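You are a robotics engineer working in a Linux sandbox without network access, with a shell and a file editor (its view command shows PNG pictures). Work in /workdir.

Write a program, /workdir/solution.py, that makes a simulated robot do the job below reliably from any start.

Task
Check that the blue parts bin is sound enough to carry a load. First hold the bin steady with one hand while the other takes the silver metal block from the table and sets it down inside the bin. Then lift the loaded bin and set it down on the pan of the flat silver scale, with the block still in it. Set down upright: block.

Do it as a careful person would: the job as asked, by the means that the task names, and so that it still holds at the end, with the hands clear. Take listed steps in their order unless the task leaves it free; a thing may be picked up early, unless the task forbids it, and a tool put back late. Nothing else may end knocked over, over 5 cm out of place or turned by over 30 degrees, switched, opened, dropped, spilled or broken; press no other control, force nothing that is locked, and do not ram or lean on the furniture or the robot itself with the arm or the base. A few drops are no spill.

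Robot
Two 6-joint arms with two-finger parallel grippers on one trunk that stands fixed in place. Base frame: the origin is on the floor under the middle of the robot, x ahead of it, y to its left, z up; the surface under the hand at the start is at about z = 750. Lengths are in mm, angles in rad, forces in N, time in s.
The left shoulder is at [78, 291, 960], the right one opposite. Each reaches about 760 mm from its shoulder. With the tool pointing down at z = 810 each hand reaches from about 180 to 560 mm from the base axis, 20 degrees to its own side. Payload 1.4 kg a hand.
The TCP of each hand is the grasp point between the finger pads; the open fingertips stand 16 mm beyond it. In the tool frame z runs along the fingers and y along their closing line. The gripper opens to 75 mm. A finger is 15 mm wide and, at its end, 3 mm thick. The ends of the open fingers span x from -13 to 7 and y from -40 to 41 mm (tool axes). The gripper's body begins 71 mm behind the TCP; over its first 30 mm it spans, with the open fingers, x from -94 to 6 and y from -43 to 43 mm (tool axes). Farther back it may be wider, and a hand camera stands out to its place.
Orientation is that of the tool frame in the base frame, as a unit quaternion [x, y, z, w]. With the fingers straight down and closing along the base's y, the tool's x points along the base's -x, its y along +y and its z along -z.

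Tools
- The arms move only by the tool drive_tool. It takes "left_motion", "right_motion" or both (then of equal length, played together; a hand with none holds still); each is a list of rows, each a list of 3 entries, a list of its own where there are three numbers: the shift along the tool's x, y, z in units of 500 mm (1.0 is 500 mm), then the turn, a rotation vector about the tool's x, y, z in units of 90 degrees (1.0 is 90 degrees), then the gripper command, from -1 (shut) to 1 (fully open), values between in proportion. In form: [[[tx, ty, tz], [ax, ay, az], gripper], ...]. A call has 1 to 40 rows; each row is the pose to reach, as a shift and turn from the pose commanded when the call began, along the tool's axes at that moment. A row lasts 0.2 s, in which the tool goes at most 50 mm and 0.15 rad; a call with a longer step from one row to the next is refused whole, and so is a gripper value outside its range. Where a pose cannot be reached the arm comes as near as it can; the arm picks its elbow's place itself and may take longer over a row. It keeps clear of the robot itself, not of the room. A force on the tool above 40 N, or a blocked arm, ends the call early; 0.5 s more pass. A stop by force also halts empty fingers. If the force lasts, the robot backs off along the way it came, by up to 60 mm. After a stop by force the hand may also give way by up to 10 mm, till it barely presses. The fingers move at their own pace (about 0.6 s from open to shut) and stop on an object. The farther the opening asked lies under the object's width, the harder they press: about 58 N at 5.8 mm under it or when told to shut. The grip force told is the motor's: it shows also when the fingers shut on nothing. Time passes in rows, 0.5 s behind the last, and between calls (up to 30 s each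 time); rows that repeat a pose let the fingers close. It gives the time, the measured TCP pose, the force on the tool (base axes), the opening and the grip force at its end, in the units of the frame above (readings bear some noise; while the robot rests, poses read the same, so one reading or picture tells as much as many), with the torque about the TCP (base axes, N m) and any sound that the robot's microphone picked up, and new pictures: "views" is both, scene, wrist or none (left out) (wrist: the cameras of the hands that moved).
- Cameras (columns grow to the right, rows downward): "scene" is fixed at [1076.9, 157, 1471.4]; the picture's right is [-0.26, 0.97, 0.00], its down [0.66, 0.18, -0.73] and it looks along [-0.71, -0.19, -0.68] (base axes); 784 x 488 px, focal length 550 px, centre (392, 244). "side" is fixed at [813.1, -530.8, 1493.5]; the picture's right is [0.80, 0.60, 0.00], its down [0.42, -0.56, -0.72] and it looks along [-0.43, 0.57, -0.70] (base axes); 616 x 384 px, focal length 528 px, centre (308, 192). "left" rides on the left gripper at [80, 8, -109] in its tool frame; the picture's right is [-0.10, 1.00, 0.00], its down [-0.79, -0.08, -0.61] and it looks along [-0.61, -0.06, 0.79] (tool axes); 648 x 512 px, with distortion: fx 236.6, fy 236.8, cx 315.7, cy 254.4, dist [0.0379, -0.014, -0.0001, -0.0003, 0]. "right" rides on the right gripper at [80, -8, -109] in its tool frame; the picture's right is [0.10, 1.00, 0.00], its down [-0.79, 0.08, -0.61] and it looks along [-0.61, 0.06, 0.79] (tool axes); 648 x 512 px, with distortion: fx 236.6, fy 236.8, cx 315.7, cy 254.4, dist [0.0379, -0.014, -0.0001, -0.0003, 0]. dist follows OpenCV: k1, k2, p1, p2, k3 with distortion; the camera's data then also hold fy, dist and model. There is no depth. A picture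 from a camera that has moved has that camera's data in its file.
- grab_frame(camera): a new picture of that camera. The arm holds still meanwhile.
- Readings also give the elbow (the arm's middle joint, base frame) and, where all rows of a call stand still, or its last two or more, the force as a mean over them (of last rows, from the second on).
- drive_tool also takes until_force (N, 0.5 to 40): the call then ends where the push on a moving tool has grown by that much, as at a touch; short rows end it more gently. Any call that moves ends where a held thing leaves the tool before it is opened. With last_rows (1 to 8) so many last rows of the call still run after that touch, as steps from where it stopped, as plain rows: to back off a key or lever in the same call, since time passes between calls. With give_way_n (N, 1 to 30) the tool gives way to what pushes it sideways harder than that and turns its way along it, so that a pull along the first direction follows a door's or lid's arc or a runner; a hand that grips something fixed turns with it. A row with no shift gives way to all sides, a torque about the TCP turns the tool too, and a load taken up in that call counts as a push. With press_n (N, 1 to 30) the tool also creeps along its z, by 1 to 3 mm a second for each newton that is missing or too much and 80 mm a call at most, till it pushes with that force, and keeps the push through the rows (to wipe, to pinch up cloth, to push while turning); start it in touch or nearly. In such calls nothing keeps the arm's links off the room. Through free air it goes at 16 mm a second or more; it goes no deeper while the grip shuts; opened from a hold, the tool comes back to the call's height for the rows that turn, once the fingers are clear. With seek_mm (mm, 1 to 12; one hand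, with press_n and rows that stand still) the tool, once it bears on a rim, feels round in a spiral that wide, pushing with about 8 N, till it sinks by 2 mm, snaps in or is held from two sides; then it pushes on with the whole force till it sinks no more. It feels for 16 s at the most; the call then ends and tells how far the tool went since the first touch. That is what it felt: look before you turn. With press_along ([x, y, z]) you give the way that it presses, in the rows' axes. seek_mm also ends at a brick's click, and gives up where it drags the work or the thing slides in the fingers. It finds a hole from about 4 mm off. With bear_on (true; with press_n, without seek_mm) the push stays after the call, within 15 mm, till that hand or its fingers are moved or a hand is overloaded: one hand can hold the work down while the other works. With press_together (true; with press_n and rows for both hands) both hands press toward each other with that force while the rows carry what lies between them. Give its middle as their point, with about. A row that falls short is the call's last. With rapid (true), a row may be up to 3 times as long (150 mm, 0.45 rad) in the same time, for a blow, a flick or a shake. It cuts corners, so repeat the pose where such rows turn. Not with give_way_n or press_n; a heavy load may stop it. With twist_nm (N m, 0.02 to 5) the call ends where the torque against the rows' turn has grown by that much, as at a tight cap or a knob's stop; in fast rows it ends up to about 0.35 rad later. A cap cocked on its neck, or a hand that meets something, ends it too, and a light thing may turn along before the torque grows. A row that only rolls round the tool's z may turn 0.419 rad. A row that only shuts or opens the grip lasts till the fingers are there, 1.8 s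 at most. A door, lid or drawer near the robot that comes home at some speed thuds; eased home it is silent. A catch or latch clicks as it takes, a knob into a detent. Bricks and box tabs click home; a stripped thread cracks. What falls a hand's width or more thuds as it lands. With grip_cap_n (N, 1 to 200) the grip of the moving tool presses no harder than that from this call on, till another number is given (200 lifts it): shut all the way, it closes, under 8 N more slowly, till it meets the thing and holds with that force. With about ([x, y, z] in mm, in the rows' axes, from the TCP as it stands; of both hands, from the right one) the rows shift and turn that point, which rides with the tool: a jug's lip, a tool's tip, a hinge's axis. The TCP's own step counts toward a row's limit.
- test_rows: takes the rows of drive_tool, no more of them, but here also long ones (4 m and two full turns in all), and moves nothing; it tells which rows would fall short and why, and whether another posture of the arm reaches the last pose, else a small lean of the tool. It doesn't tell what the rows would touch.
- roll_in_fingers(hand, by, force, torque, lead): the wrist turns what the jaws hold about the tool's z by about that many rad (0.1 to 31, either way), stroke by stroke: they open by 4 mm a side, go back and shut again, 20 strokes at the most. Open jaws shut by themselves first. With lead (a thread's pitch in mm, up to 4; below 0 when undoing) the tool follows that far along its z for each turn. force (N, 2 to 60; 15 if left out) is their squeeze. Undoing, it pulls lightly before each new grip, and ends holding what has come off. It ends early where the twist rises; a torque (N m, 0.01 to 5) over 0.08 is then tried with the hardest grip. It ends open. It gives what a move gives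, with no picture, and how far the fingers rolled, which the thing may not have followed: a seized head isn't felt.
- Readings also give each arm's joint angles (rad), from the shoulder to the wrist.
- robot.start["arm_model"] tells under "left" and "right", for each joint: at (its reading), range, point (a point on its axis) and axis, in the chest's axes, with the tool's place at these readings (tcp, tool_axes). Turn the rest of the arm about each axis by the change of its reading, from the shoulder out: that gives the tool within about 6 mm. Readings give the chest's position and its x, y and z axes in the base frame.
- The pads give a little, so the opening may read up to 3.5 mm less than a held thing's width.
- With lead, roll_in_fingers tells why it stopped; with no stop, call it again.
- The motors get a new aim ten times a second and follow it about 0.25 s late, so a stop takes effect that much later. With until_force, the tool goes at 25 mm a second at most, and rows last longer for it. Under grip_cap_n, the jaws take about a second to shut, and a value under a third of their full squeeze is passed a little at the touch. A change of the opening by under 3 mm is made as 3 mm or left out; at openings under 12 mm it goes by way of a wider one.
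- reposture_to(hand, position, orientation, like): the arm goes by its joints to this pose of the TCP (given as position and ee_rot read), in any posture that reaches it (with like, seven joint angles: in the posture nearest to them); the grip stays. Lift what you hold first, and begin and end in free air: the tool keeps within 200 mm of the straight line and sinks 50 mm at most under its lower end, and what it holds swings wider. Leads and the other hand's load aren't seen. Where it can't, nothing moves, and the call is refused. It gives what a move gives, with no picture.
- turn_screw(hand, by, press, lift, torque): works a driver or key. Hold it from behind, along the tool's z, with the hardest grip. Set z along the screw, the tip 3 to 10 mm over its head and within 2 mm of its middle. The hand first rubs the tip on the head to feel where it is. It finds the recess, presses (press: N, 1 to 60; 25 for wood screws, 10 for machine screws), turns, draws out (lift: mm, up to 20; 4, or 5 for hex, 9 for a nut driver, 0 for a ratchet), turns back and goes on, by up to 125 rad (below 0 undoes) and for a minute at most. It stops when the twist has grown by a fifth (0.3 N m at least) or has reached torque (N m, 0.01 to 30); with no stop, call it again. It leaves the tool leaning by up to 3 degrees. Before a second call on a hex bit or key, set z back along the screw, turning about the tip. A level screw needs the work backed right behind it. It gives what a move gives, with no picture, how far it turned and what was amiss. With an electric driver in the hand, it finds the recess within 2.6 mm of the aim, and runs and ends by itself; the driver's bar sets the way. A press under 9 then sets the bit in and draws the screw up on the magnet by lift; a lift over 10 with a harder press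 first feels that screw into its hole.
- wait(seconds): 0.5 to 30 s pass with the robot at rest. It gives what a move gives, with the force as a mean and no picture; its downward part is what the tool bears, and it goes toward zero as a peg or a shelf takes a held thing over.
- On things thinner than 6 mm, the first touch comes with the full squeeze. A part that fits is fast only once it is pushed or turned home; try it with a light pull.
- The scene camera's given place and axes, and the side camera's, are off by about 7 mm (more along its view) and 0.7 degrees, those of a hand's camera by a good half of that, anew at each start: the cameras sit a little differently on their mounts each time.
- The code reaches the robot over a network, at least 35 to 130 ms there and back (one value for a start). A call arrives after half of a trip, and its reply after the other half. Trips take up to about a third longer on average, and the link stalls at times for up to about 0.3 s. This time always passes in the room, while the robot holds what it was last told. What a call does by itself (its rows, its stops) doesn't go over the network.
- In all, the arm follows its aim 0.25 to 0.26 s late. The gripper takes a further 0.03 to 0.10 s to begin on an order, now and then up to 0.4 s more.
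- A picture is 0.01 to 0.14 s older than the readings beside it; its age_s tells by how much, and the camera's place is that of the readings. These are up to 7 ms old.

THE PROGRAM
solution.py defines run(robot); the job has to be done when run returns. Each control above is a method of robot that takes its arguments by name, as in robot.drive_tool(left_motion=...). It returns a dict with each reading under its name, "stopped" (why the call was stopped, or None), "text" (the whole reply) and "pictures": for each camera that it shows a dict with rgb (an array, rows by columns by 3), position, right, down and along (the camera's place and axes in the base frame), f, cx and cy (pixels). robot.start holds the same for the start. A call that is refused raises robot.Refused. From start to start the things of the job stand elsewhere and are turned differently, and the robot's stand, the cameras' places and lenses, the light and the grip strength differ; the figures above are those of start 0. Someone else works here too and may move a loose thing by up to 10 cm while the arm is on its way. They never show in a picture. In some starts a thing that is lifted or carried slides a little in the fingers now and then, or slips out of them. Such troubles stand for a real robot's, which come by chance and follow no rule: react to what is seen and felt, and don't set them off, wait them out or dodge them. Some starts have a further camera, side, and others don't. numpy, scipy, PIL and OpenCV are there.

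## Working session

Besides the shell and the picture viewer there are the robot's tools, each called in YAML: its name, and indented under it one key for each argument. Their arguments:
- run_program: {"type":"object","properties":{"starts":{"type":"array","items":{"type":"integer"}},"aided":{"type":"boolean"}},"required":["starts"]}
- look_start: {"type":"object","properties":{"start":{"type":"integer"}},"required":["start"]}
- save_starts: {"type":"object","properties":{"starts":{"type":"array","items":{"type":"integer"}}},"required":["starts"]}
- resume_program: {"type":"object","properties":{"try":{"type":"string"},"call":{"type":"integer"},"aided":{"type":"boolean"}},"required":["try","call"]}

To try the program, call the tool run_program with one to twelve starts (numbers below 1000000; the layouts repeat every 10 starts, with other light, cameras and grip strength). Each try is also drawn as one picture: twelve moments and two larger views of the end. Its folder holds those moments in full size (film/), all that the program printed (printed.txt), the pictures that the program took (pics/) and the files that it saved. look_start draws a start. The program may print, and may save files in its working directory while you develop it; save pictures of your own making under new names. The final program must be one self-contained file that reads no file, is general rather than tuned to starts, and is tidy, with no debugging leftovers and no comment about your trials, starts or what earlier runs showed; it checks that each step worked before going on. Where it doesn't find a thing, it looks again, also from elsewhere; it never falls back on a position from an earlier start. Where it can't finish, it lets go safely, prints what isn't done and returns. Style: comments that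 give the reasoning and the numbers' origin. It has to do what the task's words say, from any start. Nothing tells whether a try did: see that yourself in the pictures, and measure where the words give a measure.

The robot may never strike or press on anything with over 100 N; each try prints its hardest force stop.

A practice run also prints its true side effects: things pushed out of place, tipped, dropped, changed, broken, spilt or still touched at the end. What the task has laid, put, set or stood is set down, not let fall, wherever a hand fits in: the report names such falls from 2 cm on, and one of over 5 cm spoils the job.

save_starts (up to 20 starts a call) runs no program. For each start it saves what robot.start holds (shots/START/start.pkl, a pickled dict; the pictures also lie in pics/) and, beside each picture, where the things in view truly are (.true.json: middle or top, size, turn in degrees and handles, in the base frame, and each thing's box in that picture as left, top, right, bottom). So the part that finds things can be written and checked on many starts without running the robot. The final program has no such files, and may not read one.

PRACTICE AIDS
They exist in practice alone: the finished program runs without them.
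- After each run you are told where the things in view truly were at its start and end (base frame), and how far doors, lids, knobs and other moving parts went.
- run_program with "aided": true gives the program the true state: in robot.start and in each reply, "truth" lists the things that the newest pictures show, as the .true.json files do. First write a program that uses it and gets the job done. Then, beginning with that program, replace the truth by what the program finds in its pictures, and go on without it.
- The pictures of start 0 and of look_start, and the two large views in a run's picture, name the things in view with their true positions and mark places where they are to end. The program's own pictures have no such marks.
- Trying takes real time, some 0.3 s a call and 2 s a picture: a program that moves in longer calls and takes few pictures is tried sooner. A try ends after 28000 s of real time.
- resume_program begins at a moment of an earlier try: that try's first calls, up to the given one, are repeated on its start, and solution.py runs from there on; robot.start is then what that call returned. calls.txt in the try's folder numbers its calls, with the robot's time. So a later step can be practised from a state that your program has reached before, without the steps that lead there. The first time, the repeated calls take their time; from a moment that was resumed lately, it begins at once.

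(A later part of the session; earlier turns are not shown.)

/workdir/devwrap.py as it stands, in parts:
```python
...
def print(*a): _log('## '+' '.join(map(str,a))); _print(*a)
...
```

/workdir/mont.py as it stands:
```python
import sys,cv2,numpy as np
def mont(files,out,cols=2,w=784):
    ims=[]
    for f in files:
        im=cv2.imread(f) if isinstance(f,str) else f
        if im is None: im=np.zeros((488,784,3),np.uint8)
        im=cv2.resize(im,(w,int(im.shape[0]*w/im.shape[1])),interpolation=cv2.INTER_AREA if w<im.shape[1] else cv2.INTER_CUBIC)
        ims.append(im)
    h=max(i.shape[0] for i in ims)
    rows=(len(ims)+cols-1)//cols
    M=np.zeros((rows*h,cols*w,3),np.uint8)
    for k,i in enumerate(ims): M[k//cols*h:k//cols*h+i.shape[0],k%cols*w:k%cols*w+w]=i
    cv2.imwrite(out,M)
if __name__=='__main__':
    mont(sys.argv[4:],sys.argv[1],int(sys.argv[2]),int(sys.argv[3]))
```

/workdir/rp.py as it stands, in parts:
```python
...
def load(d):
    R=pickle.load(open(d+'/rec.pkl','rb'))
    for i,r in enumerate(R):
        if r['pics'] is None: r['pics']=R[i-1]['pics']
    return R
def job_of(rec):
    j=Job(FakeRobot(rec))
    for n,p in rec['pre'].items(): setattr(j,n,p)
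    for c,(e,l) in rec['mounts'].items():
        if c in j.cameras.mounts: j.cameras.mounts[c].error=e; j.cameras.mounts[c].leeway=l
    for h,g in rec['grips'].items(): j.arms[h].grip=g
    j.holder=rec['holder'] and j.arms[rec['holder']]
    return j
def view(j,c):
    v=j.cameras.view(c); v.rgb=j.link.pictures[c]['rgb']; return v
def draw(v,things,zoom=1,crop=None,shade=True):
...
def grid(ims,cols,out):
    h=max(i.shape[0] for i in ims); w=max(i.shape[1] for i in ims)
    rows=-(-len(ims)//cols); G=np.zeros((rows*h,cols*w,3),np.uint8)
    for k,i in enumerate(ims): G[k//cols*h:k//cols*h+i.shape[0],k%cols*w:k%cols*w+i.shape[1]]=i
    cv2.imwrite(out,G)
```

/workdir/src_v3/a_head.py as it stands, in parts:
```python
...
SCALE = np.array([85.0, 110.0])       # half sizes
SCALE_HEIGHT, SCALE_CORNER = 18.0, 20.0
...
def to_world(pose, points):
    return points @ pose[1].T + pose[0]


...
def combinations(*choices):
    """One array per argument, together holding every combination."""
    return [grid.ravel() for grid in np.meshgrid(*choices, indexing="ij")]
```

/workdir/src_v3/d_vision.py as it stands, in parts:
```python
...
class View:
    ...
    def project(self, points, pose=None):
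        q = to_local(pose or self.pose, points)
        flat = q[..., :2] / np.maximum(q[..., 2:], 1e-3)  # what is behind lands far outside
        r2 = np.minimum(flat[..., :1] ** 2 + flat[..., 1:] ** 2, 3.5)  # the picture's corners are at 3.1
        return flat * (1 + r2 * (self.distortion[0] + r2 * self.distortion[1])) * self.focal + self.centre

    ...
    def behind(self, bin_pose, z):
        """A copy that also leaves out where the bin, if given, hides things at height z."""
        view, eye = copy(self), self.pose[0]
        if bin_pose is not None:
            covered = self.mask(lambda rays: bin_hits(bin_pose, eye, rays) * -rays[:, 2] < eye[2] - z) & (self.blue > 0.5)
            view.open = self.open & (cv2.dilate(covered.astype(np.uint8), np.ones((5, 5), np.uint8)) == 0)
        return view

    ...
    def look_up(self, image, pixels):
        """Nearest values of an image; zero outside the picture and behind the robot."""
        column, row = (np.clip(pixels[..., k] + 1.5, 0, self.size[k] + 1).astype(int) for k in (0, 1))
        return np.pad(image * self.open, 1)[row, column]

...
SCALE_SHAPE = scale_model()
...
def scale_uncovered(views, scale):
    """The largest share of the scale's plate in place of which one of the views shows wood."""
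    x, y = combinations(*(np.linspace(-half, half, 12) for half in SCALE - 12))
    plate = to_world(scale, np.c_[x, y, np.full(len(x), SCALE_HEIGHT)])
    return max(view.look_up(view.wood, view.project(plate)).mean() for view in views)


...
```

```bash
cd /workdir; cat devwrap.py; cat t27.py; cat build.sh; cat rp.py
```

```text
# ---- development only
import traceback, pickle
np.set_printoptions(precision=1,suppress=True,linewidth=200)
_TXT=[]; _T={}; _J=[None]; _REC=[]; _TR=[]; _AIM={}
def _log(s): _TXT.append(s)
def _tp(name):
    t=_T.get({'bin':'blue parts bin','block':'short test block','scale':'parts scale pan'}[name])
    if not t: return ''
    return f"[{' '.join('%d'%v for v in t.get('centre',t.get('top')))} y{t['yaw']:.0f} t{t.get('tilt',0):.0f}]"
def _p(P,mid=0): return 'None' if P is None else f"({' '.join('%d'%round(v) for v in to_world(P,mid*UP))} y{np.degrees(yaw_of(P)):.0f} t{np.degrees(lean_of(P)):.0f})"
class _Robot:
    def __init__(s,r):
        if 'noside' in FAULT: r.start['pictures'].pop('side',None)
        s.r=r; s.start=r.start; s.Refused=r.Refused; s.n=0; s.note(r.start)
    def note(s,r):
        for t in r.get('truth',[]): _T[t['name']]=t
        return r
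    def drive_tool(s,**k):
        s.n+=1; r=s.note(s.r.drive_tool(**k))
        h='left' if 'left_motion' in k else 'right'; _TR.append((s.n,h,len(k[h+'_motion']),{q:v for q,v in r.items() if q.startswith(h) or q=='time_s'},_J[0].arms[h].error))
        if r['stopped']: _log('  STOP '+str(r['stopped']))
        snd=[l for l in r['text'].split('\n') if 'sound' in l or 'heard' in l or 'thud' in l]
        if snd: _log('  SND '+str(snd))
        return r
    def reposture_to(s,**k):
        h=k['hand']
        try: r=s.note(s.r.reposture_to(**k))
        except s.Refused as e: s.n+=1; _log('  REFUSED '+str(e)); raise
        s.n+=1; _AIM[s.n]=np.array(k['position']),Rotation.from_quat(k['orientation']).as_matrix()
        _TR.append((s.n,h,0,{q:v for q,v in r.items() if q.startswith(h) or q=='time_s'},_J[0].arms[h].error))
        if r['stopped']: _log('  STOP(rep) '+str(r['stopped']))
        snd=[l for l in r['text'].split('\n') if 'sound' in l or 'heard' in l or 'thud' in l]
        if snd: _log('  SND '+str(snd))
        return r
    def grab_frame(s,**k): s.n+=1; return s.note(s.r.grab_frame(**k))
def _wrap(name,fmt):
    f=getattr(Job,name)
    def g(self,*a,**k):
        if name.startswith(('see_','watch_')) and _SAVE:
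            pre={n:getattr(self,n) for n in('bin','block','scale')}; mounts={c:(m.error,m.leeway) for c,m in self.cameras.mounts.items()}; grips={h:x.grip for h,x in self.arms.items()}
        r=f(self,*a,**k)
        if name.startswith(('see_','watch_')) and _SAVE:
            pics={c:{**p,'rgb':cv2.imencode('.png',p['rgb'])[1]} for c,p in self.link.pictures.items()}
            _REC.append(dict(name=name,n=self.link.robot.n,pre=pre,mounts=mounts,grips=grips,holder=self.holder and self.holder.hand,args=[[x.hand for x in v] if isinstance(v,list) else getattr(v,'hand',v) for v in a],kw=k,reply={q:v for q,v in self.link.reply.items() if q not in('pictures','truth','text','arm_model')},pics=None if _REC and _REC[-1]['n']==self.link.robot.n else pics,truth=dict(_T)))
        _log(f"{self.link.robot.n} {self.link.reply['time_s']:.0f}s {name} "+fmt(self,r,*a)); return r
    setattr(Job,name,g)
_SAVE=True; ROUNDS=12
_s=lambda n,mid:(lambda j,r,*a:f"{r.score:.2f} {_p(r.pose,mid)} {_tp(n)} "+' '.join(v.camera[:2]+(str(np.r_[v.error[:3],np.degrees(v.error[3:])].round().astype(int).tolist()).replace(' ','') if v.camera in OTHER else '') for v in r.views))
_wrap('see_bin',_s('bin',62.5)); _wrap('see_block',_s('block',0)); _wrap('see_scale',lambda j,r,*a:f"{r.score:.2f} {_p(r.pose and compose(r.pose,(PAN,np.eye(3))))} {_tp('scale')} "+' '.join(v.camera[:2] for v in r.views))
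_wrap('watch_bin',lambda j,r:f"{_F[0]:.2f} {_p(j.bin,62.5)} {_tp('bin')} blk {_tp('block')}")
_wrap('watch_block',lambda j,r,a:f"{_F[0]:.2f} {_p(a.held_pose)} {_tp('block')} grip {a.grip[0]} {np.degrees(np.arccos(-a.grip[1][2,2])):.0f}")
_wrap('take',lambda j,r,a,n,g,*x:f"{n} {a.hand} open {a.opening} grip {a.grip[0]} {np.degrees(np.arccos(-a.grip[1][2,2])):.0f}")
_wrap('set_down',lambda j,r,a,p:f"{_p(p)} held {_p(a.held_pose)} F {j.link.reply[a.hand+'_contact_force']}")
_wrap('find_top',lambda j,r,*a:f"known {j.top_known} {_p(j.block)} {_tp('block')}")
_wrap('look_at',lambda j,r,a,t,sd:f"{r} {a.hand} {t} {sd}")
_drive=Arm.drive
def _d(self,aim,*a,**k):
    _AIM[self.link.robot.n+1]=aim; return _drive(self,aim,*a,**k)
Arm.drive=_d
_init=Job.__init__
def _i(self,r): _J[0]=self; _init(self,r)
Job.__init__=_i
_F=[0]; _follow=follow
def follow(*a):
    r=_follow(*a); _F[0]=r.score; return r
_print=print
def print(*a): _log('## '+' '.join(map(str,a))); _print(*a)
_bring=Job.bring; _HIT=[0]
def _b(self,arm,pose,*a,**k):
    _bring(self,arm,pose,*a,**k)
    if _HIT[0]: return
    hit=('binlift' in FAULT and arm is self.holder) or ('binmid' in FAULT and arm is self.holder and Job.share_over_scale(SimpleNamespace(bin=pose,scale=self.scale))>0.15) \
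        or ('blockover' in FAULT and arm is not self.holder and self.inside_bin(pose[0])) or ('blockhigh' in FAULT and arm is not self.holder)
    if hit:
        _HIT[0]=1; _log('FAULT'); self.link.drive(arm.hand,[[[0,0,0],[0,0,0],0.3]]*5); self.link.drive(arm.hand,[[[0,0,.0],[0,0,0],0.3]]*2)
        arm.aim=shifted(arm.read,70*UP) if False else arm.aim
        h=arm.held_pose; g=arm.grip; arm.grip=None; arm.asked_opening=48; arm.move(shifted(arm.pose,(70 if arm is self.holder else 0)*UP),CAREFUL); arm.set_opening(0); arm.grip=compose(inverse(h),arm.pose)
        raise Trouble('it slipped (injected)')
Job.bring=_b
_wrap('make_room',lambda j,r:f"{_p(j.bin,62.5)} {_tp('bin')}")
_step=Job.step
def _st(self):
    try: return _step(self)
    except Trouble: raise
    except Exception: _log('BUG '+traceback.format_exc()); _print('BUG'); raise
Job.step=_st
_run=run
def run(robot):
    try: _run(_Robot(robot))
    except Exception: _log(traceback.format_exc()); _print(traceback.format_exc()[-600:])
    finally: open('log.txt','w').write('\n'.join(_TXT)+'\n'); pickle.dump(_REC,open('rec.pkl','wb')); pickle.dump((_TR,_AIM),open('trace.pkl','wb'))
from rp import *
for d in sorted(glob.glob(sys.argv[1])):
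    R=load(d); TR,AIM=pickle.load(open(d+'/trace.pkl','rb')); c=[]
    for n,h,rows,r,e in TR:
        rec=[x for x in R if x['n']>=n and x['name']=='watch_bin' and x['holder']==h]
        if rec and rows==0 and 1<r[h+'_opening']<6:
            read=np.array(r[h+'_position']),Rotation.from_quat(r[h+'_ee_rot']).as_matrix()
            b=compose(corrected(read,e,read[0]),inverse(rec[0]['grips'][h]))
            c.append(tare_clearance(rec[0]['pre']['scale'],b[0][None],b[1][None])[0])
    c=np.array(c); print(d[5:],len(c),'over',(c<0).sum(),'near',(c<12).sum(),c[::3].round().astype(int).tolist())
cd /workdir; cat src/a_head.py src/b_arm_model.py src/c_plan.py src/d_vision.py src/e_motion.py src/f_job.py "$@" > solution.py; python3 -m py_compile solution.py
# offline replay helpers
import time,sys,pickle,glob
exec(''.join(open(f'/workdir/src/{n}.py').read() for n in('a_head','b_arm_model','c_plan','d_vision','e_motion','f_job')))
from mont import mont
np.set_printoptions(precision=1,suppress=True,linewidth=200)
class FakeRobot:
    def __init__(s,rec):
        s.pics={c:{**p,'rgb':cv2.imdecode(p['rgb'],1)} for c,p in rec['pics'].items()}
        s.start={**rec['reply'],'pictures':s.pics}
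    def grab_frame(s,camera): raise KeyError(camera)
def load(d):
    R=pickle.load(open(d+'/rec.pkl','rb'))
    for i,r in enumerate(R):
        if r['pics'] is None: r['pics']=R[i-1]['pics']
    return R
def job_of(rec):
    j=Job(FakeRobot(rec))
    for n,p in rec['pre'].items(): setattr(j,n,p)
    for c,(e,l) in rec['mounts'].items():
        if c in j.cameras.mounts: j.cameras.mounts[c].error=e; j.cameras.mounts[c].leeway=l
    for h,g in rec['grips'].items(): j.arms[h].grip=g
    j.holder=rec['holder'] and j.arms[rec['holder']]
    return j
def view(j,c):
    v=j.cameras.view(c); v.rgb=j.link.pictures[c]['rgb']; return v
def draw(v,things,zoom=1,crop=None,shade=True):
    im=np.ascontiguousarray(v.rgb[...,::-1]).copy()
    if shade: im[~v.open]=im[~v.open]*[1,.6,1]
    im=cv2.resize(im,None,fx=zoom,fy=zoom,interpolation=cv2.INTER_CUBIC)
    for shape,pose in things:
        l,a,f,w=find_edges(v,shape,pose,3)
        for q,ww in zip(v.project(to_world(pose,l)),w):
            cv2.circle(im,tuple(np.round((q+.5)*zoom-.5).astype(int).tolist()),1,(0,255,0) if ww>.5 else (0,0,255),-1)
    if crop is not None:
        c=np.clip(v.project(crop[0]),crop[1],v.size-crop[1]); a=((c-crop[1])*zoom).astype(int); n=int(2*crop[1]*zoom)
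        im=im[a[1]:a[1]+n,a[0]:a[0]+n]
    return im
def tc(rec,name):
    t=rec['truth'][{'bin':'blue parts bin','block':'short test block','scale':'parts scale pan'}[name]]
    return np.array(t.get('centre',t.get('top')),float)
def P(p,mid=0): return 'None' if p is None else f"({' '.join('%d'%round(v) for v in to_world(p,mid*UP))} y{np.degrees(yaw_of(p)):.0f} t{np.degrees(lean_of(p)):.0f})"
def grid(ims,cols,out):
    h=max(i.shape[0] for i in ims); w=max(i.shape[1] for i in ims)
    rows=-(-len(ims)//cols); G=np.zeros((rows*h,cols*w,3),np.uint8)
    for k,i in enumerate(ims): G[k//cols*h:k//cols*h+i.shape[0],k%cols*w:k%cols*w+i.shape[1]]=i
    cv2.imwrite(out,G)
```

```bash
cd /workdir; cut -c1-210 runs/017_start32/log.txt | tail -60; echo; grep -h -B2 "STOP" runs/01[0-6]_*/log.txt | cut -c1-170 | head -40
```

```text
4 8s see_scale 0.58 (714 105 768 y-134 t0) [713 107 768 y-135 t0] sc
7 26s look_at True right [450.   0. 750.] [0. 0. 1.]
10 26s see_scale 1.19 (714 107 768 y-135 t0) [713 107 768 y-135 t0] sc le
14 35s see_block 1.27 (474 -178 788 y-8 t0) [474 -175 787 y-11 t0] sc le[13,10,-4,13,-1,14] ri[2,1,0,1,-1,2]
17 41s see_bin 0.90 (554 -26 812 y28 t0) [557 -27 812 y28 t0] sc
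20 44s see_bin 0.87 (554 -25 812 y28 t0) [557 -27 812 y28 t0] sc
## Trouble: the left hand does not see the bin.
24 49s see_bin 2.01 (555 -25 812 y28 t0) [557 -27 812 y28 t0] sc le[-5,4,-3,0,1,0] ri[-8,-1,3,1,-2,2]
24 49s see_scale inf (714 107 768 y-135 t0) [713 107 768 y-135 t0] 
24 49s see_block 1.35 (474 -175 787 y-10 t0) [474 -175 787 y-11 t0] sc le[-5,4,-2,0,1,0] ri[-6,0,2,1,-2,1]
27 56s see_bin 1.38 (554 -25 813 y28 t0) [557 -27 812 y28 t0] sc le[-4,10,-4,2,0,1]
30 60s see_bin 0.88 (554 -25 813 y28 t0) [557 -27 812 y28 t0] sc
33 66s take bin left open 2.8 grip [-69.5  28.2 109.2] 59
35 66s see_bin 1.22 (558 -23 813 y28 t0) [560 -26 813 y28 t0] sc ri[-7,0,2,1,-2,2]
38 70s see_block 1.22 (474 -174 787 y-9 t0) [474 -175 787 y-11 t0] sc ri[-1,1,0,1,-1,2]
41 72s see_block 0.90 (474 -174 787 y-9 t0) [474 -175 787 y-11 t0] sc ri[1,3,-1,0,0,3]
43 77s take block right open 35.8 grip [ 2.4  1.6 28.7] 35
46 82s watch_block 0.78 (474 -175 938 y-9 t0) [473 -176 937 y-11 t1] grip [ 1.8  2.4 28.2] 35
49 87s watch_block 0.76 (579 -63 939 y28 t1) [579 -66 937 y26 t1] grip [ 2.5  2.9 27.7] 35
52 93s set_down (579 -62 792 y28 t0) held (582 -59 797 y28 t1) F [4.5, 1.8, 4.0]
57 102s see_bin 1.36 (558 -24 813 y28 t0) [560 -27 812 y28 t0] sc ri[-6,-1,1,1,-2,2]
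57 102s see_scale inf (714 107 768 y-135 t0) [713 107 768 y-135 t0] 
57 102s see_block 0.73 (583 -57 791 y25 t0) [584 -60 791 y27 t0] sc
65 112s watch_bin 0.78 (555 -24 856 y28 t2) [558 -28 856 y28 t2] blk [581 -61 835 y27 t2]
65 112s see_scale inf (714 107 768 y-135 t0) [713 107 768 y-135 t0] 
72 116s watch_bin 0.74 (600 10 867 y28 t0) [603 4 868 y28 t1] blk [627 -29 848 y27 t1]
72 116s see_scale inf (714 107 768 y-135 t0) [713 107 768 y-135 t0] 
  STOP(rep) stopped (left hand): the held thing left the tool; the commanded pose is now the measured one
  SND ['heard: click']
## Trouble: it slipped out of the left hand.
81 124s see_bin 1.58 (620 42 813 y33 t0) [623 31 826 y30 t9] sc le[-8,9,-10,-3,5,3] ri[4,6,4,0,0,3]
81 124s see_scale inf (714 107 768 y-135 t0) [713 107 768 y-135 t0] 
84 130s see_bin 1.15 (619 42 815 y31 t6) [623 31 826 y30 t9] sc le[3,18,-12,1,3,2]
87 133s see_bin 0.75 (619 43 815 y31 t6) [623 31 826 y30 t9] sc
89 138s take bin left open 2.8 grip [-70.2  16.9 109.7] 58
91 138s see_bin 1.26 (614 46 815 y32 t6) [620 30 826 y31 t8] sc ri[2,6,5,1,1,3]
99 147s watch_bin 0.71 (621 44 859 y31 t1) [625 33 867 y31 t1] blk [652 -15 846 y26 t1]
99 147s see_scale inf (714 107 768 y-135 t0) [713 107 768 y-135 t0] 
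106 152s watch_bin 0.57 (674 88 867 y32 t2) [678 79 874 y31 t2] blk [707 31 855 y26 t2]
106 152s see_scale inf (714 107 768 y-135 t0) [713 107 768 y-135 t0] 
113 157s watch_bin 0.56 (728 135 866 y32 t1) [733 125 871 y32 t1] blk [761 78 851 y27 t1]
113 157s see_scale inf (714 107 768 y-135 t0) [713 107 768 y-135 t0] 
116 158s watch_bin 0.66 (726 137 852 y32 t1) [729 127 858 y31 t1] blk [757 79 837 y26 t1]
121 161s watch_bin 0.73 (730 142 842 y33 t2) [733 127 851 y31 t1] blk [761 80 831 y26 t1]
123 165s set_down (727 137 768 y32 t0) held (726 138 760 y33 t0) F [-0.6, 0.0, 1.1]
129 173s see_bin 1.31 (725 132 830 y31 t0) [730 127 830 y31 t0] sc le[-3,19,-5,1,1,-1] ri[2,5,6,1,-1,2]
129 173s see_scale 0.00 None [713 107 768 y-135 t0] 
130 182s look_at True left [702.  119.5 787.5] [0. 0. 1.]
133 182s see_scale 0.42 (694 110 768 y-126 t0) [713 107 768 y-135 t0] ri
134 190s look_at False right [702.  119.5 787.5] [0. 0. 1.]
135 198s look_at True left [450.   0. 750.] [0. 0. 1.]
138 198s see_scale 0.00 None [713 107 768 y-135 t0] 
140 213s look_at True right [450.   0. 750.] [0. 0. 1.]
143 213s see_scale inf (714 107 768 y-135 t0) [713 107 768 y-135 t0] 
147 220s see_block 0.49 (756 84 810 y29 t0) [759 79 809 y27 t0] sc
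147 220s look_at False left [793.2  80.3 787.5] [0. 0. 1.]
147 220s look_at False right [793.2  80.3 787.5] [0. 0. 1.]
148 230s look_at True left [450.   0. 750.] [0. 0. 1.]
151 230s see_block 0.73 (756 84 809 y28 t0) [759 79 809 y27 t0] sc le[-1,16,-3,1,0,-1]
## Done: the bin stands on the scale's pan with the block upright in it.

33 54s see_scale inf (676 134 768 y-136 t0) [677 143 768 y-135 t0] 
33 54s see_block 0.64 (478 -38 791 y-32 t0) [479 -34 791 y-121 t0] sc
  STOP stopped in row 5 (left hand): the arm was blocked; the commanded pose is now the measured one
## Trouble: the left arm stopped: stopped in row 5 (left hand): the arm was blocked; the commanded pose is now the measured one.
  STOP stopped in row 3 (left hand): the arm was blocked; the commanded pose is now the measured one
## While clearing the hands: the left arm stopped: stopped in row 3 (left hand): the arm was blocked; the commanded pose is now the measured one.
  STOP stopped in row 3 (left hand): the arm was blocked; the commanded pose is now the measured one
## While clearing the hands: the left arm stopped: stopped in row 3 (left hand): the arm was blocked; the commanded pose is now the measured one.
  STOP stopped in row 3 (left hand): the arm was blocked; the commanded pose is now the measured one
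--
24 40s watch_block 0.59 (264 -99 919 y11 t16) [265 -102 910 y-167 t2] grip [  2.4 -11.7  38.4] 50
27 48s watch_block 0.72 (513 -40 925 y-55 t17) [507 -44 922 y127 t15] grip [ 1.4  0.6 50.8] 33
  STOP stopped in row 5 (right hand): the held thing left the tool; the commanded pose is now the measured one
--
34 56s see_scale inf (680 140 768 y-135 t0) [677 143 768 y-135 t0] 
34 56s see_block 0.68 (543 -63 791 y61 t0) [534 -62 792 y-28 t0] sc
  STOP stopped in row 6 (left hand): the held thing left the tool; the commanded pose is now the measured one
--
32 54s see_scale inf (669 147 768 y-135 t0) [677 143 768 y-135 t0] 
32 54s see_block 0.63 (526 -41 791 y-28 t0) [533 -46 792 y60 t0] sc
  STOP stopped in row 3 (left hand): the held thing left the tool; the commanded pose is now the measured one
--
62 109s watch_bin 0.83 (586 -85 856 y29 t2) [586 -91 855 y29 t2] blk [606 -122 833 y28 t2]
62 109s see_scale inf (714 116 768 y-135 t0) [713 107 768 y-135 t0] 
  STOP stopped in row 3 (left hand): the arm was blocked; the commanded pose is now the measured one
```

```bash
cd /workdir; grep -h -B1 "SND" runs/*/log.txt | cut -c1-150 | sort | uniq -c | sort -rn | head -20; ls runs/017_start32; cat runs/017_start32/printed.txt; grep -l "click" runs/*/log.txt; python3 t27.py 'runs/017_*'
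```

```text
      1 --
      1   STOP(rep) stopped (left hand): the held thing left the tool; the commanded pose is now the measured one
      1   STOP stopped in row 12 (right hand): the held thing left the tool; the commanded pose is now the measured one
      1   SND ['heard: thud']
      1   SND ['heard: click']
calls.txt
film
film.png
log.txt
pics
printed.txt
rec.pkl
solution.py
trace.pkl
Trouble: the left hand does not see the bin.
Trouble: it slipped out of the left hand.
Done: the bin stands on the scale's pan with the block upright in it.
runs/017_start32/log.txt
017_start13 30 over 13 near 15 [133, 115, 78, 36, -3, -26, -33, -42, -7, 32]
017_start15 40 over 0 near 1 [135, 113, 77, 63, 44, 31, 21, 15, 12, 19, 20, 25, 31, 29]
017_start24 36 over 0 near 0 [148, 142, 103, 83, 65, 49, 39, 31, 31, 28, 30, 23]
017_start30 38 over 0 near 0 [137, 137, 105, 84, 65, 54, 39, 32, 28, 29, 29, 31, 33]
017_start32 25 over 14 near 16 [42, 21, -7, -35, -33, -40, -3, 22, 26]
```

```bash
cd /workdir; cat t5.py; cat tplan.py | head -50; python3 - <<'E'
import json,glob
for s in range(10):
    f=sorted(glob.glob(f'shots/{s}/pics/*scene.true.json'))[0]
    T=json.load(open(f))
    T=T if isinstance(T,list) else T.get('things',T)
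    print(s,[(t['name'][:12],[round(v) for v in t.get('centre',t.get('top',[0]))],round(t.get('yaw',0))) for t in T])
E
```

```text
from rp import *
from dev import poses,truth,start
from multiprocessing import Pool
cv2.setNumThreads(1)
def err(P,Q,per): return (999,0) if P is None else (np.linalg.norm((P[0]-Q[0])[:2]), (np.degrees(yaw_of(P)-yaw_of(Q))+per/2)%per-per/2)
class Rb:
    def __init__(s,r): s.start=r
def one(a):
    s,side=a; r=start(s); B,K,S=poses(truth(s)); has='side' in r['pictures']
    if not side: r['pictures'].pop('side',None)
    j=Job(Rb(r)); t=time.time(); o=[]
    for n,T,per in(('bin',B,360),('scale',S,360),('block',K,90)):
        f=getattr(j,'see_'+n)(j.free_arms)
        if f.score: setattr(j,n,j.cameras.adopt(f))
        o.append((*err(f.pose,T,per),f.score,''.join(v.camera[:2]+' ' for v in f.views)+('LYING' if f.score and not is_upright(f.pose) else '')))
    return s,o,time.time()-t,has
if __name__=='__main__':
  for side in (False,True):
    R=Pool(2).map(one,[(s,side) for s in range(40)])
    print('side',side,'time',np.mean([r[2] for r in R]),'starts without side',[r[0] for r in R if not r[3]])
    for k,n in enumerate(('bin','scale','block')):
        print(n,'score min/10/50',np.percentile([r[1][k][2] for r in R],[0,10,50]).round(2).tolist(),'err 50/90',np.percentile([r[1][k][0] for r in R],[50,90]),np.percentile([abs(r[1][k][1]) for r in R],[50,90]))
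        for s,o,t,_ in R:
            if o[k][0]>20 or abs(o[k][1])>5 or o[k][2]<SURE[n] or 'LY' in o[k][3]: print('  ',s,np.round(o[k][:2]),round(o[k][2],2),o[k][3])
from dev import *
tl=lambda R:round(np.degrees(np.arccos(-R[2,2])))
def show(name,B,K,S):
    t=time.time(); c,h,g=plan_hold(B,K,S)
    if h is None: return f'{name} none carry {min([9e9]+[a[0]+a[3] for a in plan_carries(B,K,S)]):.1f} {time.time()-t:.1f}s'
    gc,G=plan_goal(h,g,B,S); room=Room(B,other_arm=balls_at(h,compose(B,g),3))
    lc,hold,spot=plan_loading(OTHER[h],K,B,g,room)
    tp=compose(K,hold); ts=compose(spot,hold); tg=compose(G,g)
    return ' '.join(map(str,(name,'%.1f'%c,h,g[0][:2],tl(g[1]),'goal %.1f'%gc,(to_local(S,G[0])-PAN)[:2],'swing',round(np.degrees(turn_vector(G[1]@B[1].T)[2])),'tare',tare_clearance(S,G[0][None],G[1][None]),'slack',posture(h,tg[0][None]+45*UP,tg[1][None])[0],
      '| load %.1f'%lc,tl(hold[1]),to_local(B,spot[0])[:2],'pick',np.ravel(room.check_lift(OTHER[h],tp[0][None],tp[1][None],66,147)),'spot',np.ravel(room.check_lift(OTHER[h],ts[0][None],ts[1][None],52,143)),'%.1fs'%(time.time()-t))))
if __name__=='__main__':
    print([posture(h,PARK[h][0][None],PARK[h][1][None])[0] for h in OTHER])
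    for s in range(10): print(show(s,*poses(truth(s))))
    print([ (np.round(p[0][:2]).tolist(),round(np.degrees(yaw_of(p)))) for p in poses(truth(7))])
0 [('blue parts b', [491, -40, 812], -103), ('short test b', [273, -114, 787], 56), ('cover bin', [491, -40, 754], -103), ('parts scale ', [677, 143, 768], -135), ('usb stick', [316, -340, 754], -65), ('down button', [538, -293, 798], 0), ('probe button', [517, -319, 798], 0), ('speed dial', [488, -350, 804], 0), ('parts scale ', [565, 178, 769], 0), ('power switch', [573, -264, 798], 0), ('up button', [560, -311, 798], 0), ('cycle button', [539, -337, 798], 0), ('jog box', [558, -330, 773], -129), ('emergency st', [534, -387, 815], 0), ('parts scale', [665, 156, 759], -135)]
1 [('blue parts b', [523, 33, 812], 21), ('short test b', [269, -54, 787], -87), ('cover bin', [523, 33, 754], 21), ('parts scale ', [677, 214, 768], -135), ('usb stick', [316, -269, 754], -65), ('speed dial', [488, -279, 804], 0), ('probe button', [517, -248, 798], 0), ('down button', [538, -223, 798], 0), ('power switch', [573, -194, 798], 0), ('cycle button', [539, -267, 798], 0), ('up button', [560, -241, 798], 0), ('jog box', [558, -260, 773], -129), ('emergency st', [534, -317, 815], 0), ('parts scale ', [565, 248, 769], 0), ('parts scale', [665, 226, 759], -135)]
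2 [('blue parts b', [557, -27, 812], 28), ('short test b', [474, -175, 787], -11), ('cover bin', [557, -27, 754], 28), ('parts scale ', [713, 107, 768], -135), ('parts scale ', [600, 142, 769], 0), ('usb stick', [352, -375, 754], -65), ('speed dial', [523, -385, 804], 0), ('probe button', [552, -354, 798], 0), ('down button', [573, -329, 798], 0), ('power switch', [608, -300, 798], 0), ('cycle button', [575, -373, 798], 0), ('up button', [595, -347, 798], 0), ('parts scale', [700, 120, 759], -135), ('jog box', [593, -366, 773], -129), ('emergency st', [569, -423, 815], 0)]
3 [('blue parts b', [413, -61, 812], -160), ('short test b', [228, -272, 787], 118), ('cover bin', [413, -61, 754], -160), ('parts scale ', [677, 72, 768], -135), ('usb stick', [316, -410, 754], -65), ('parts scale ', [565, 107, 769], 0), ('down button', [538, -364, 798], 0), ('probe button', [517, -390, 798], 0), ('speed dial', [488, -421, 804], 0), ('power switch', [573, -335, 798], 0), ('up button', [560, -382, 798], 0), ('cycle button', [539, -408, 798], 0), ('jog box', [558, -401, 773], -129), ('emergency st', [534, -458, 815], 0), ('parts scale', [665, 85, 759], -135)]
4 [('blue parts b', [491, -56, 812], 77), ('short test b', [359, -187, 787], -56), ('cover bin', [491, -56, 754], 77), ('parts scale ', [677, 143, 768], -135), ('usb stick', [316, -340, 754], -65), ('speed dial', [488, -350, 804], 0), ('down button', [538, -293, 798], 0), ('probe button', [517, -319, 798], 0), ('power switch', [573, -264, 798], 0), ('parts scale ', [565, 178, 769], 0), ('up button', [560, -311, 798], 0), ('cycle button', [539, -337, 798], 0), ('jog box', [558, -330, 773], -129), ('emergency st', [534, -387, 815], 0)]
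5 [('blue parts b', [438, -13, 812], -115), ('short test b', [259, -96, 787], -86), ('cover bin', [438, -13, 754], -115), ('parts scale ', [677, 143, 768], -135), ('usb stick', [316, -340, 754], -65), ('parts scale ', [565, 178, 769], 0), ('speed dial', [488, -350, 804], 0), ('probe button', [517, -319, 798], 0), ('down button', [538, -293, 798], 0), ('power switch', [573, -264, 798], 0), ('cycle button', [539, -337, 798], 0), ('up button', [560, -311, 798], 0), ('jog box', [558, -330, 773], -129), ('emergency st', [534, -387, 815], 0), ('parts scale', [665, 156, 759], -135)]
6 [('blue parts b', [467, 5, 812], 36), ('short test b', [269, -102, 787], -166), ('parts scale ', [677, 143, 768], -135), ('usb stick', [316, -340, 754], -65), ('speed dial', [488, -350, 804], 0), ('probe button', [517, -319, 798], 0), ('down button', [538, -293, 798], 0), ('parts scale ', [565, 178, 769], 0), ('power switch', [573, -264, 798], 0), ('cycle button', [539, -337, 798], 0), ('up button', [560, -311, 798], 0), ('jog box', [558, -330, 773], -129), ('emergency st', [534, -387, 815], 0), ('parts scale', [665, 156, 759], -135)]
7 [('blue parts b', [440, -71, 812], -97), ('short test b', [486, -202, 787], 49), ('cover bin', [440, -71, 754], -97), ('parts scale ', [578, 180, 768], -90), ('parts scale ', [474, 125, 769], 0), ('parts scale', [560, 180, 759], -90), ('usb stick', [664, -417, 754], -20)]
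8 [('blue parts b', [445, -28, 812], -158), ('short test b', [316, -151, 787], -83), ('cover bin', [445, -28, 754], -158), ('parts scale ', [713, 107, 768], -135), ('usb stick', [352, -375, 754], -65), ('parts scale ', [600, 142, 769], 0), ('speed dial', [523, -385, 804], 0), ('probe button', [552, -354, 798], 0), ('down button', [573, -329, 798], 0), ('power switch', [608, -300, 798], 0), ('cycle button', [575, -373, 798], 0), ('up button', [595, -347, 798], 0), ('jog box', [593, -366, 773], -129), ('emergency st', [569, -423, 815], 0), ('parts scale', [700, 120, 759], -135)]
9 [('blue parts b', [474, 4, 812], -132), ('short test b', [313, -159, 787], -174), ('cover bin', [474, 4, 754], -132), ('parts scale ', [677, 143, 768], -135), ('usb stick', [316, -340, 754], -65), ('parts scale ', [565, 178, 769], 0), ('speed dial', [488, -350, 804], 0), ('probe button', [517, -319, 798], 0), ('down button', [538, -293, 798], 0), ('power switch', [573, -264, 798], 0), ('cycle button', [539, -337, 798], 0), ('up button', [560, -311, 798], 0), ('jog box', [558, -330, 773], -129), ('emergency st', [534, -387, 815], 0), ('parts scale', [665, 156, 759], -135)]
```

```bash
cd /workdir; export OMP_NUM_THREADS=1 OPENBLAS_NUM_THREADS=1; cp -r src src_v4; cat > t28.py <<'E'
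from rp import *
ims=[]
for d in sorted(glob.glob('runs/01[2-7]_*')):
    try: R=load(d)
    except Exception: continue
    o=[]
    for r in R:
        if r['name']=='see_scale' and r['pre']['scale'] is not None:
            j=job_of(r); vs=[view(j,c) for c in j.cameras.fixed]; vb=[v.behind(j.bin,768) for v in vs]
            u=scale_uncovered(vb,j.scale); o.append(round(u,3))
            if u>0.02 and len(ims)<4:
                v=vb[0]; v.rgb=vs[0].rgb; im=draw(v,[(SCALE_SHAPE,j.scale)],3)
                x, y = combinations(*(np.linspace(-half, half, 12) for half in SCALE - 12))
                px=v.project(to_world(j.scale, np.c_[x, y, np.full(len(x), SCALE_HEIGHT)]))
                for q in px[v.look_up(v.wood,px)>0]: cv2.circle(im,tuple(np.round(q*3+1).astype(int).tolist()),3,(0,255,255),1)
                c=(v.project(j.scale[0])*3).astype(int); ims.append(im[max(c[1]-300,0):c[1]+200,c[0]-270:c[0]+270])
    print(d[5:],[float(x) for x in o if x>0],len(o))
grid(ims,2,'v/gone.png')
E
python3 t28.py
```

```text
017_start13 [] 8
017_start15 [] 7
017_start24 [] 7
017_start30 [] 7
017_start32 [0.007, 0.014, 0.014, 0.007, 0.035, 0.035, 0.035, 0.028] 12
```

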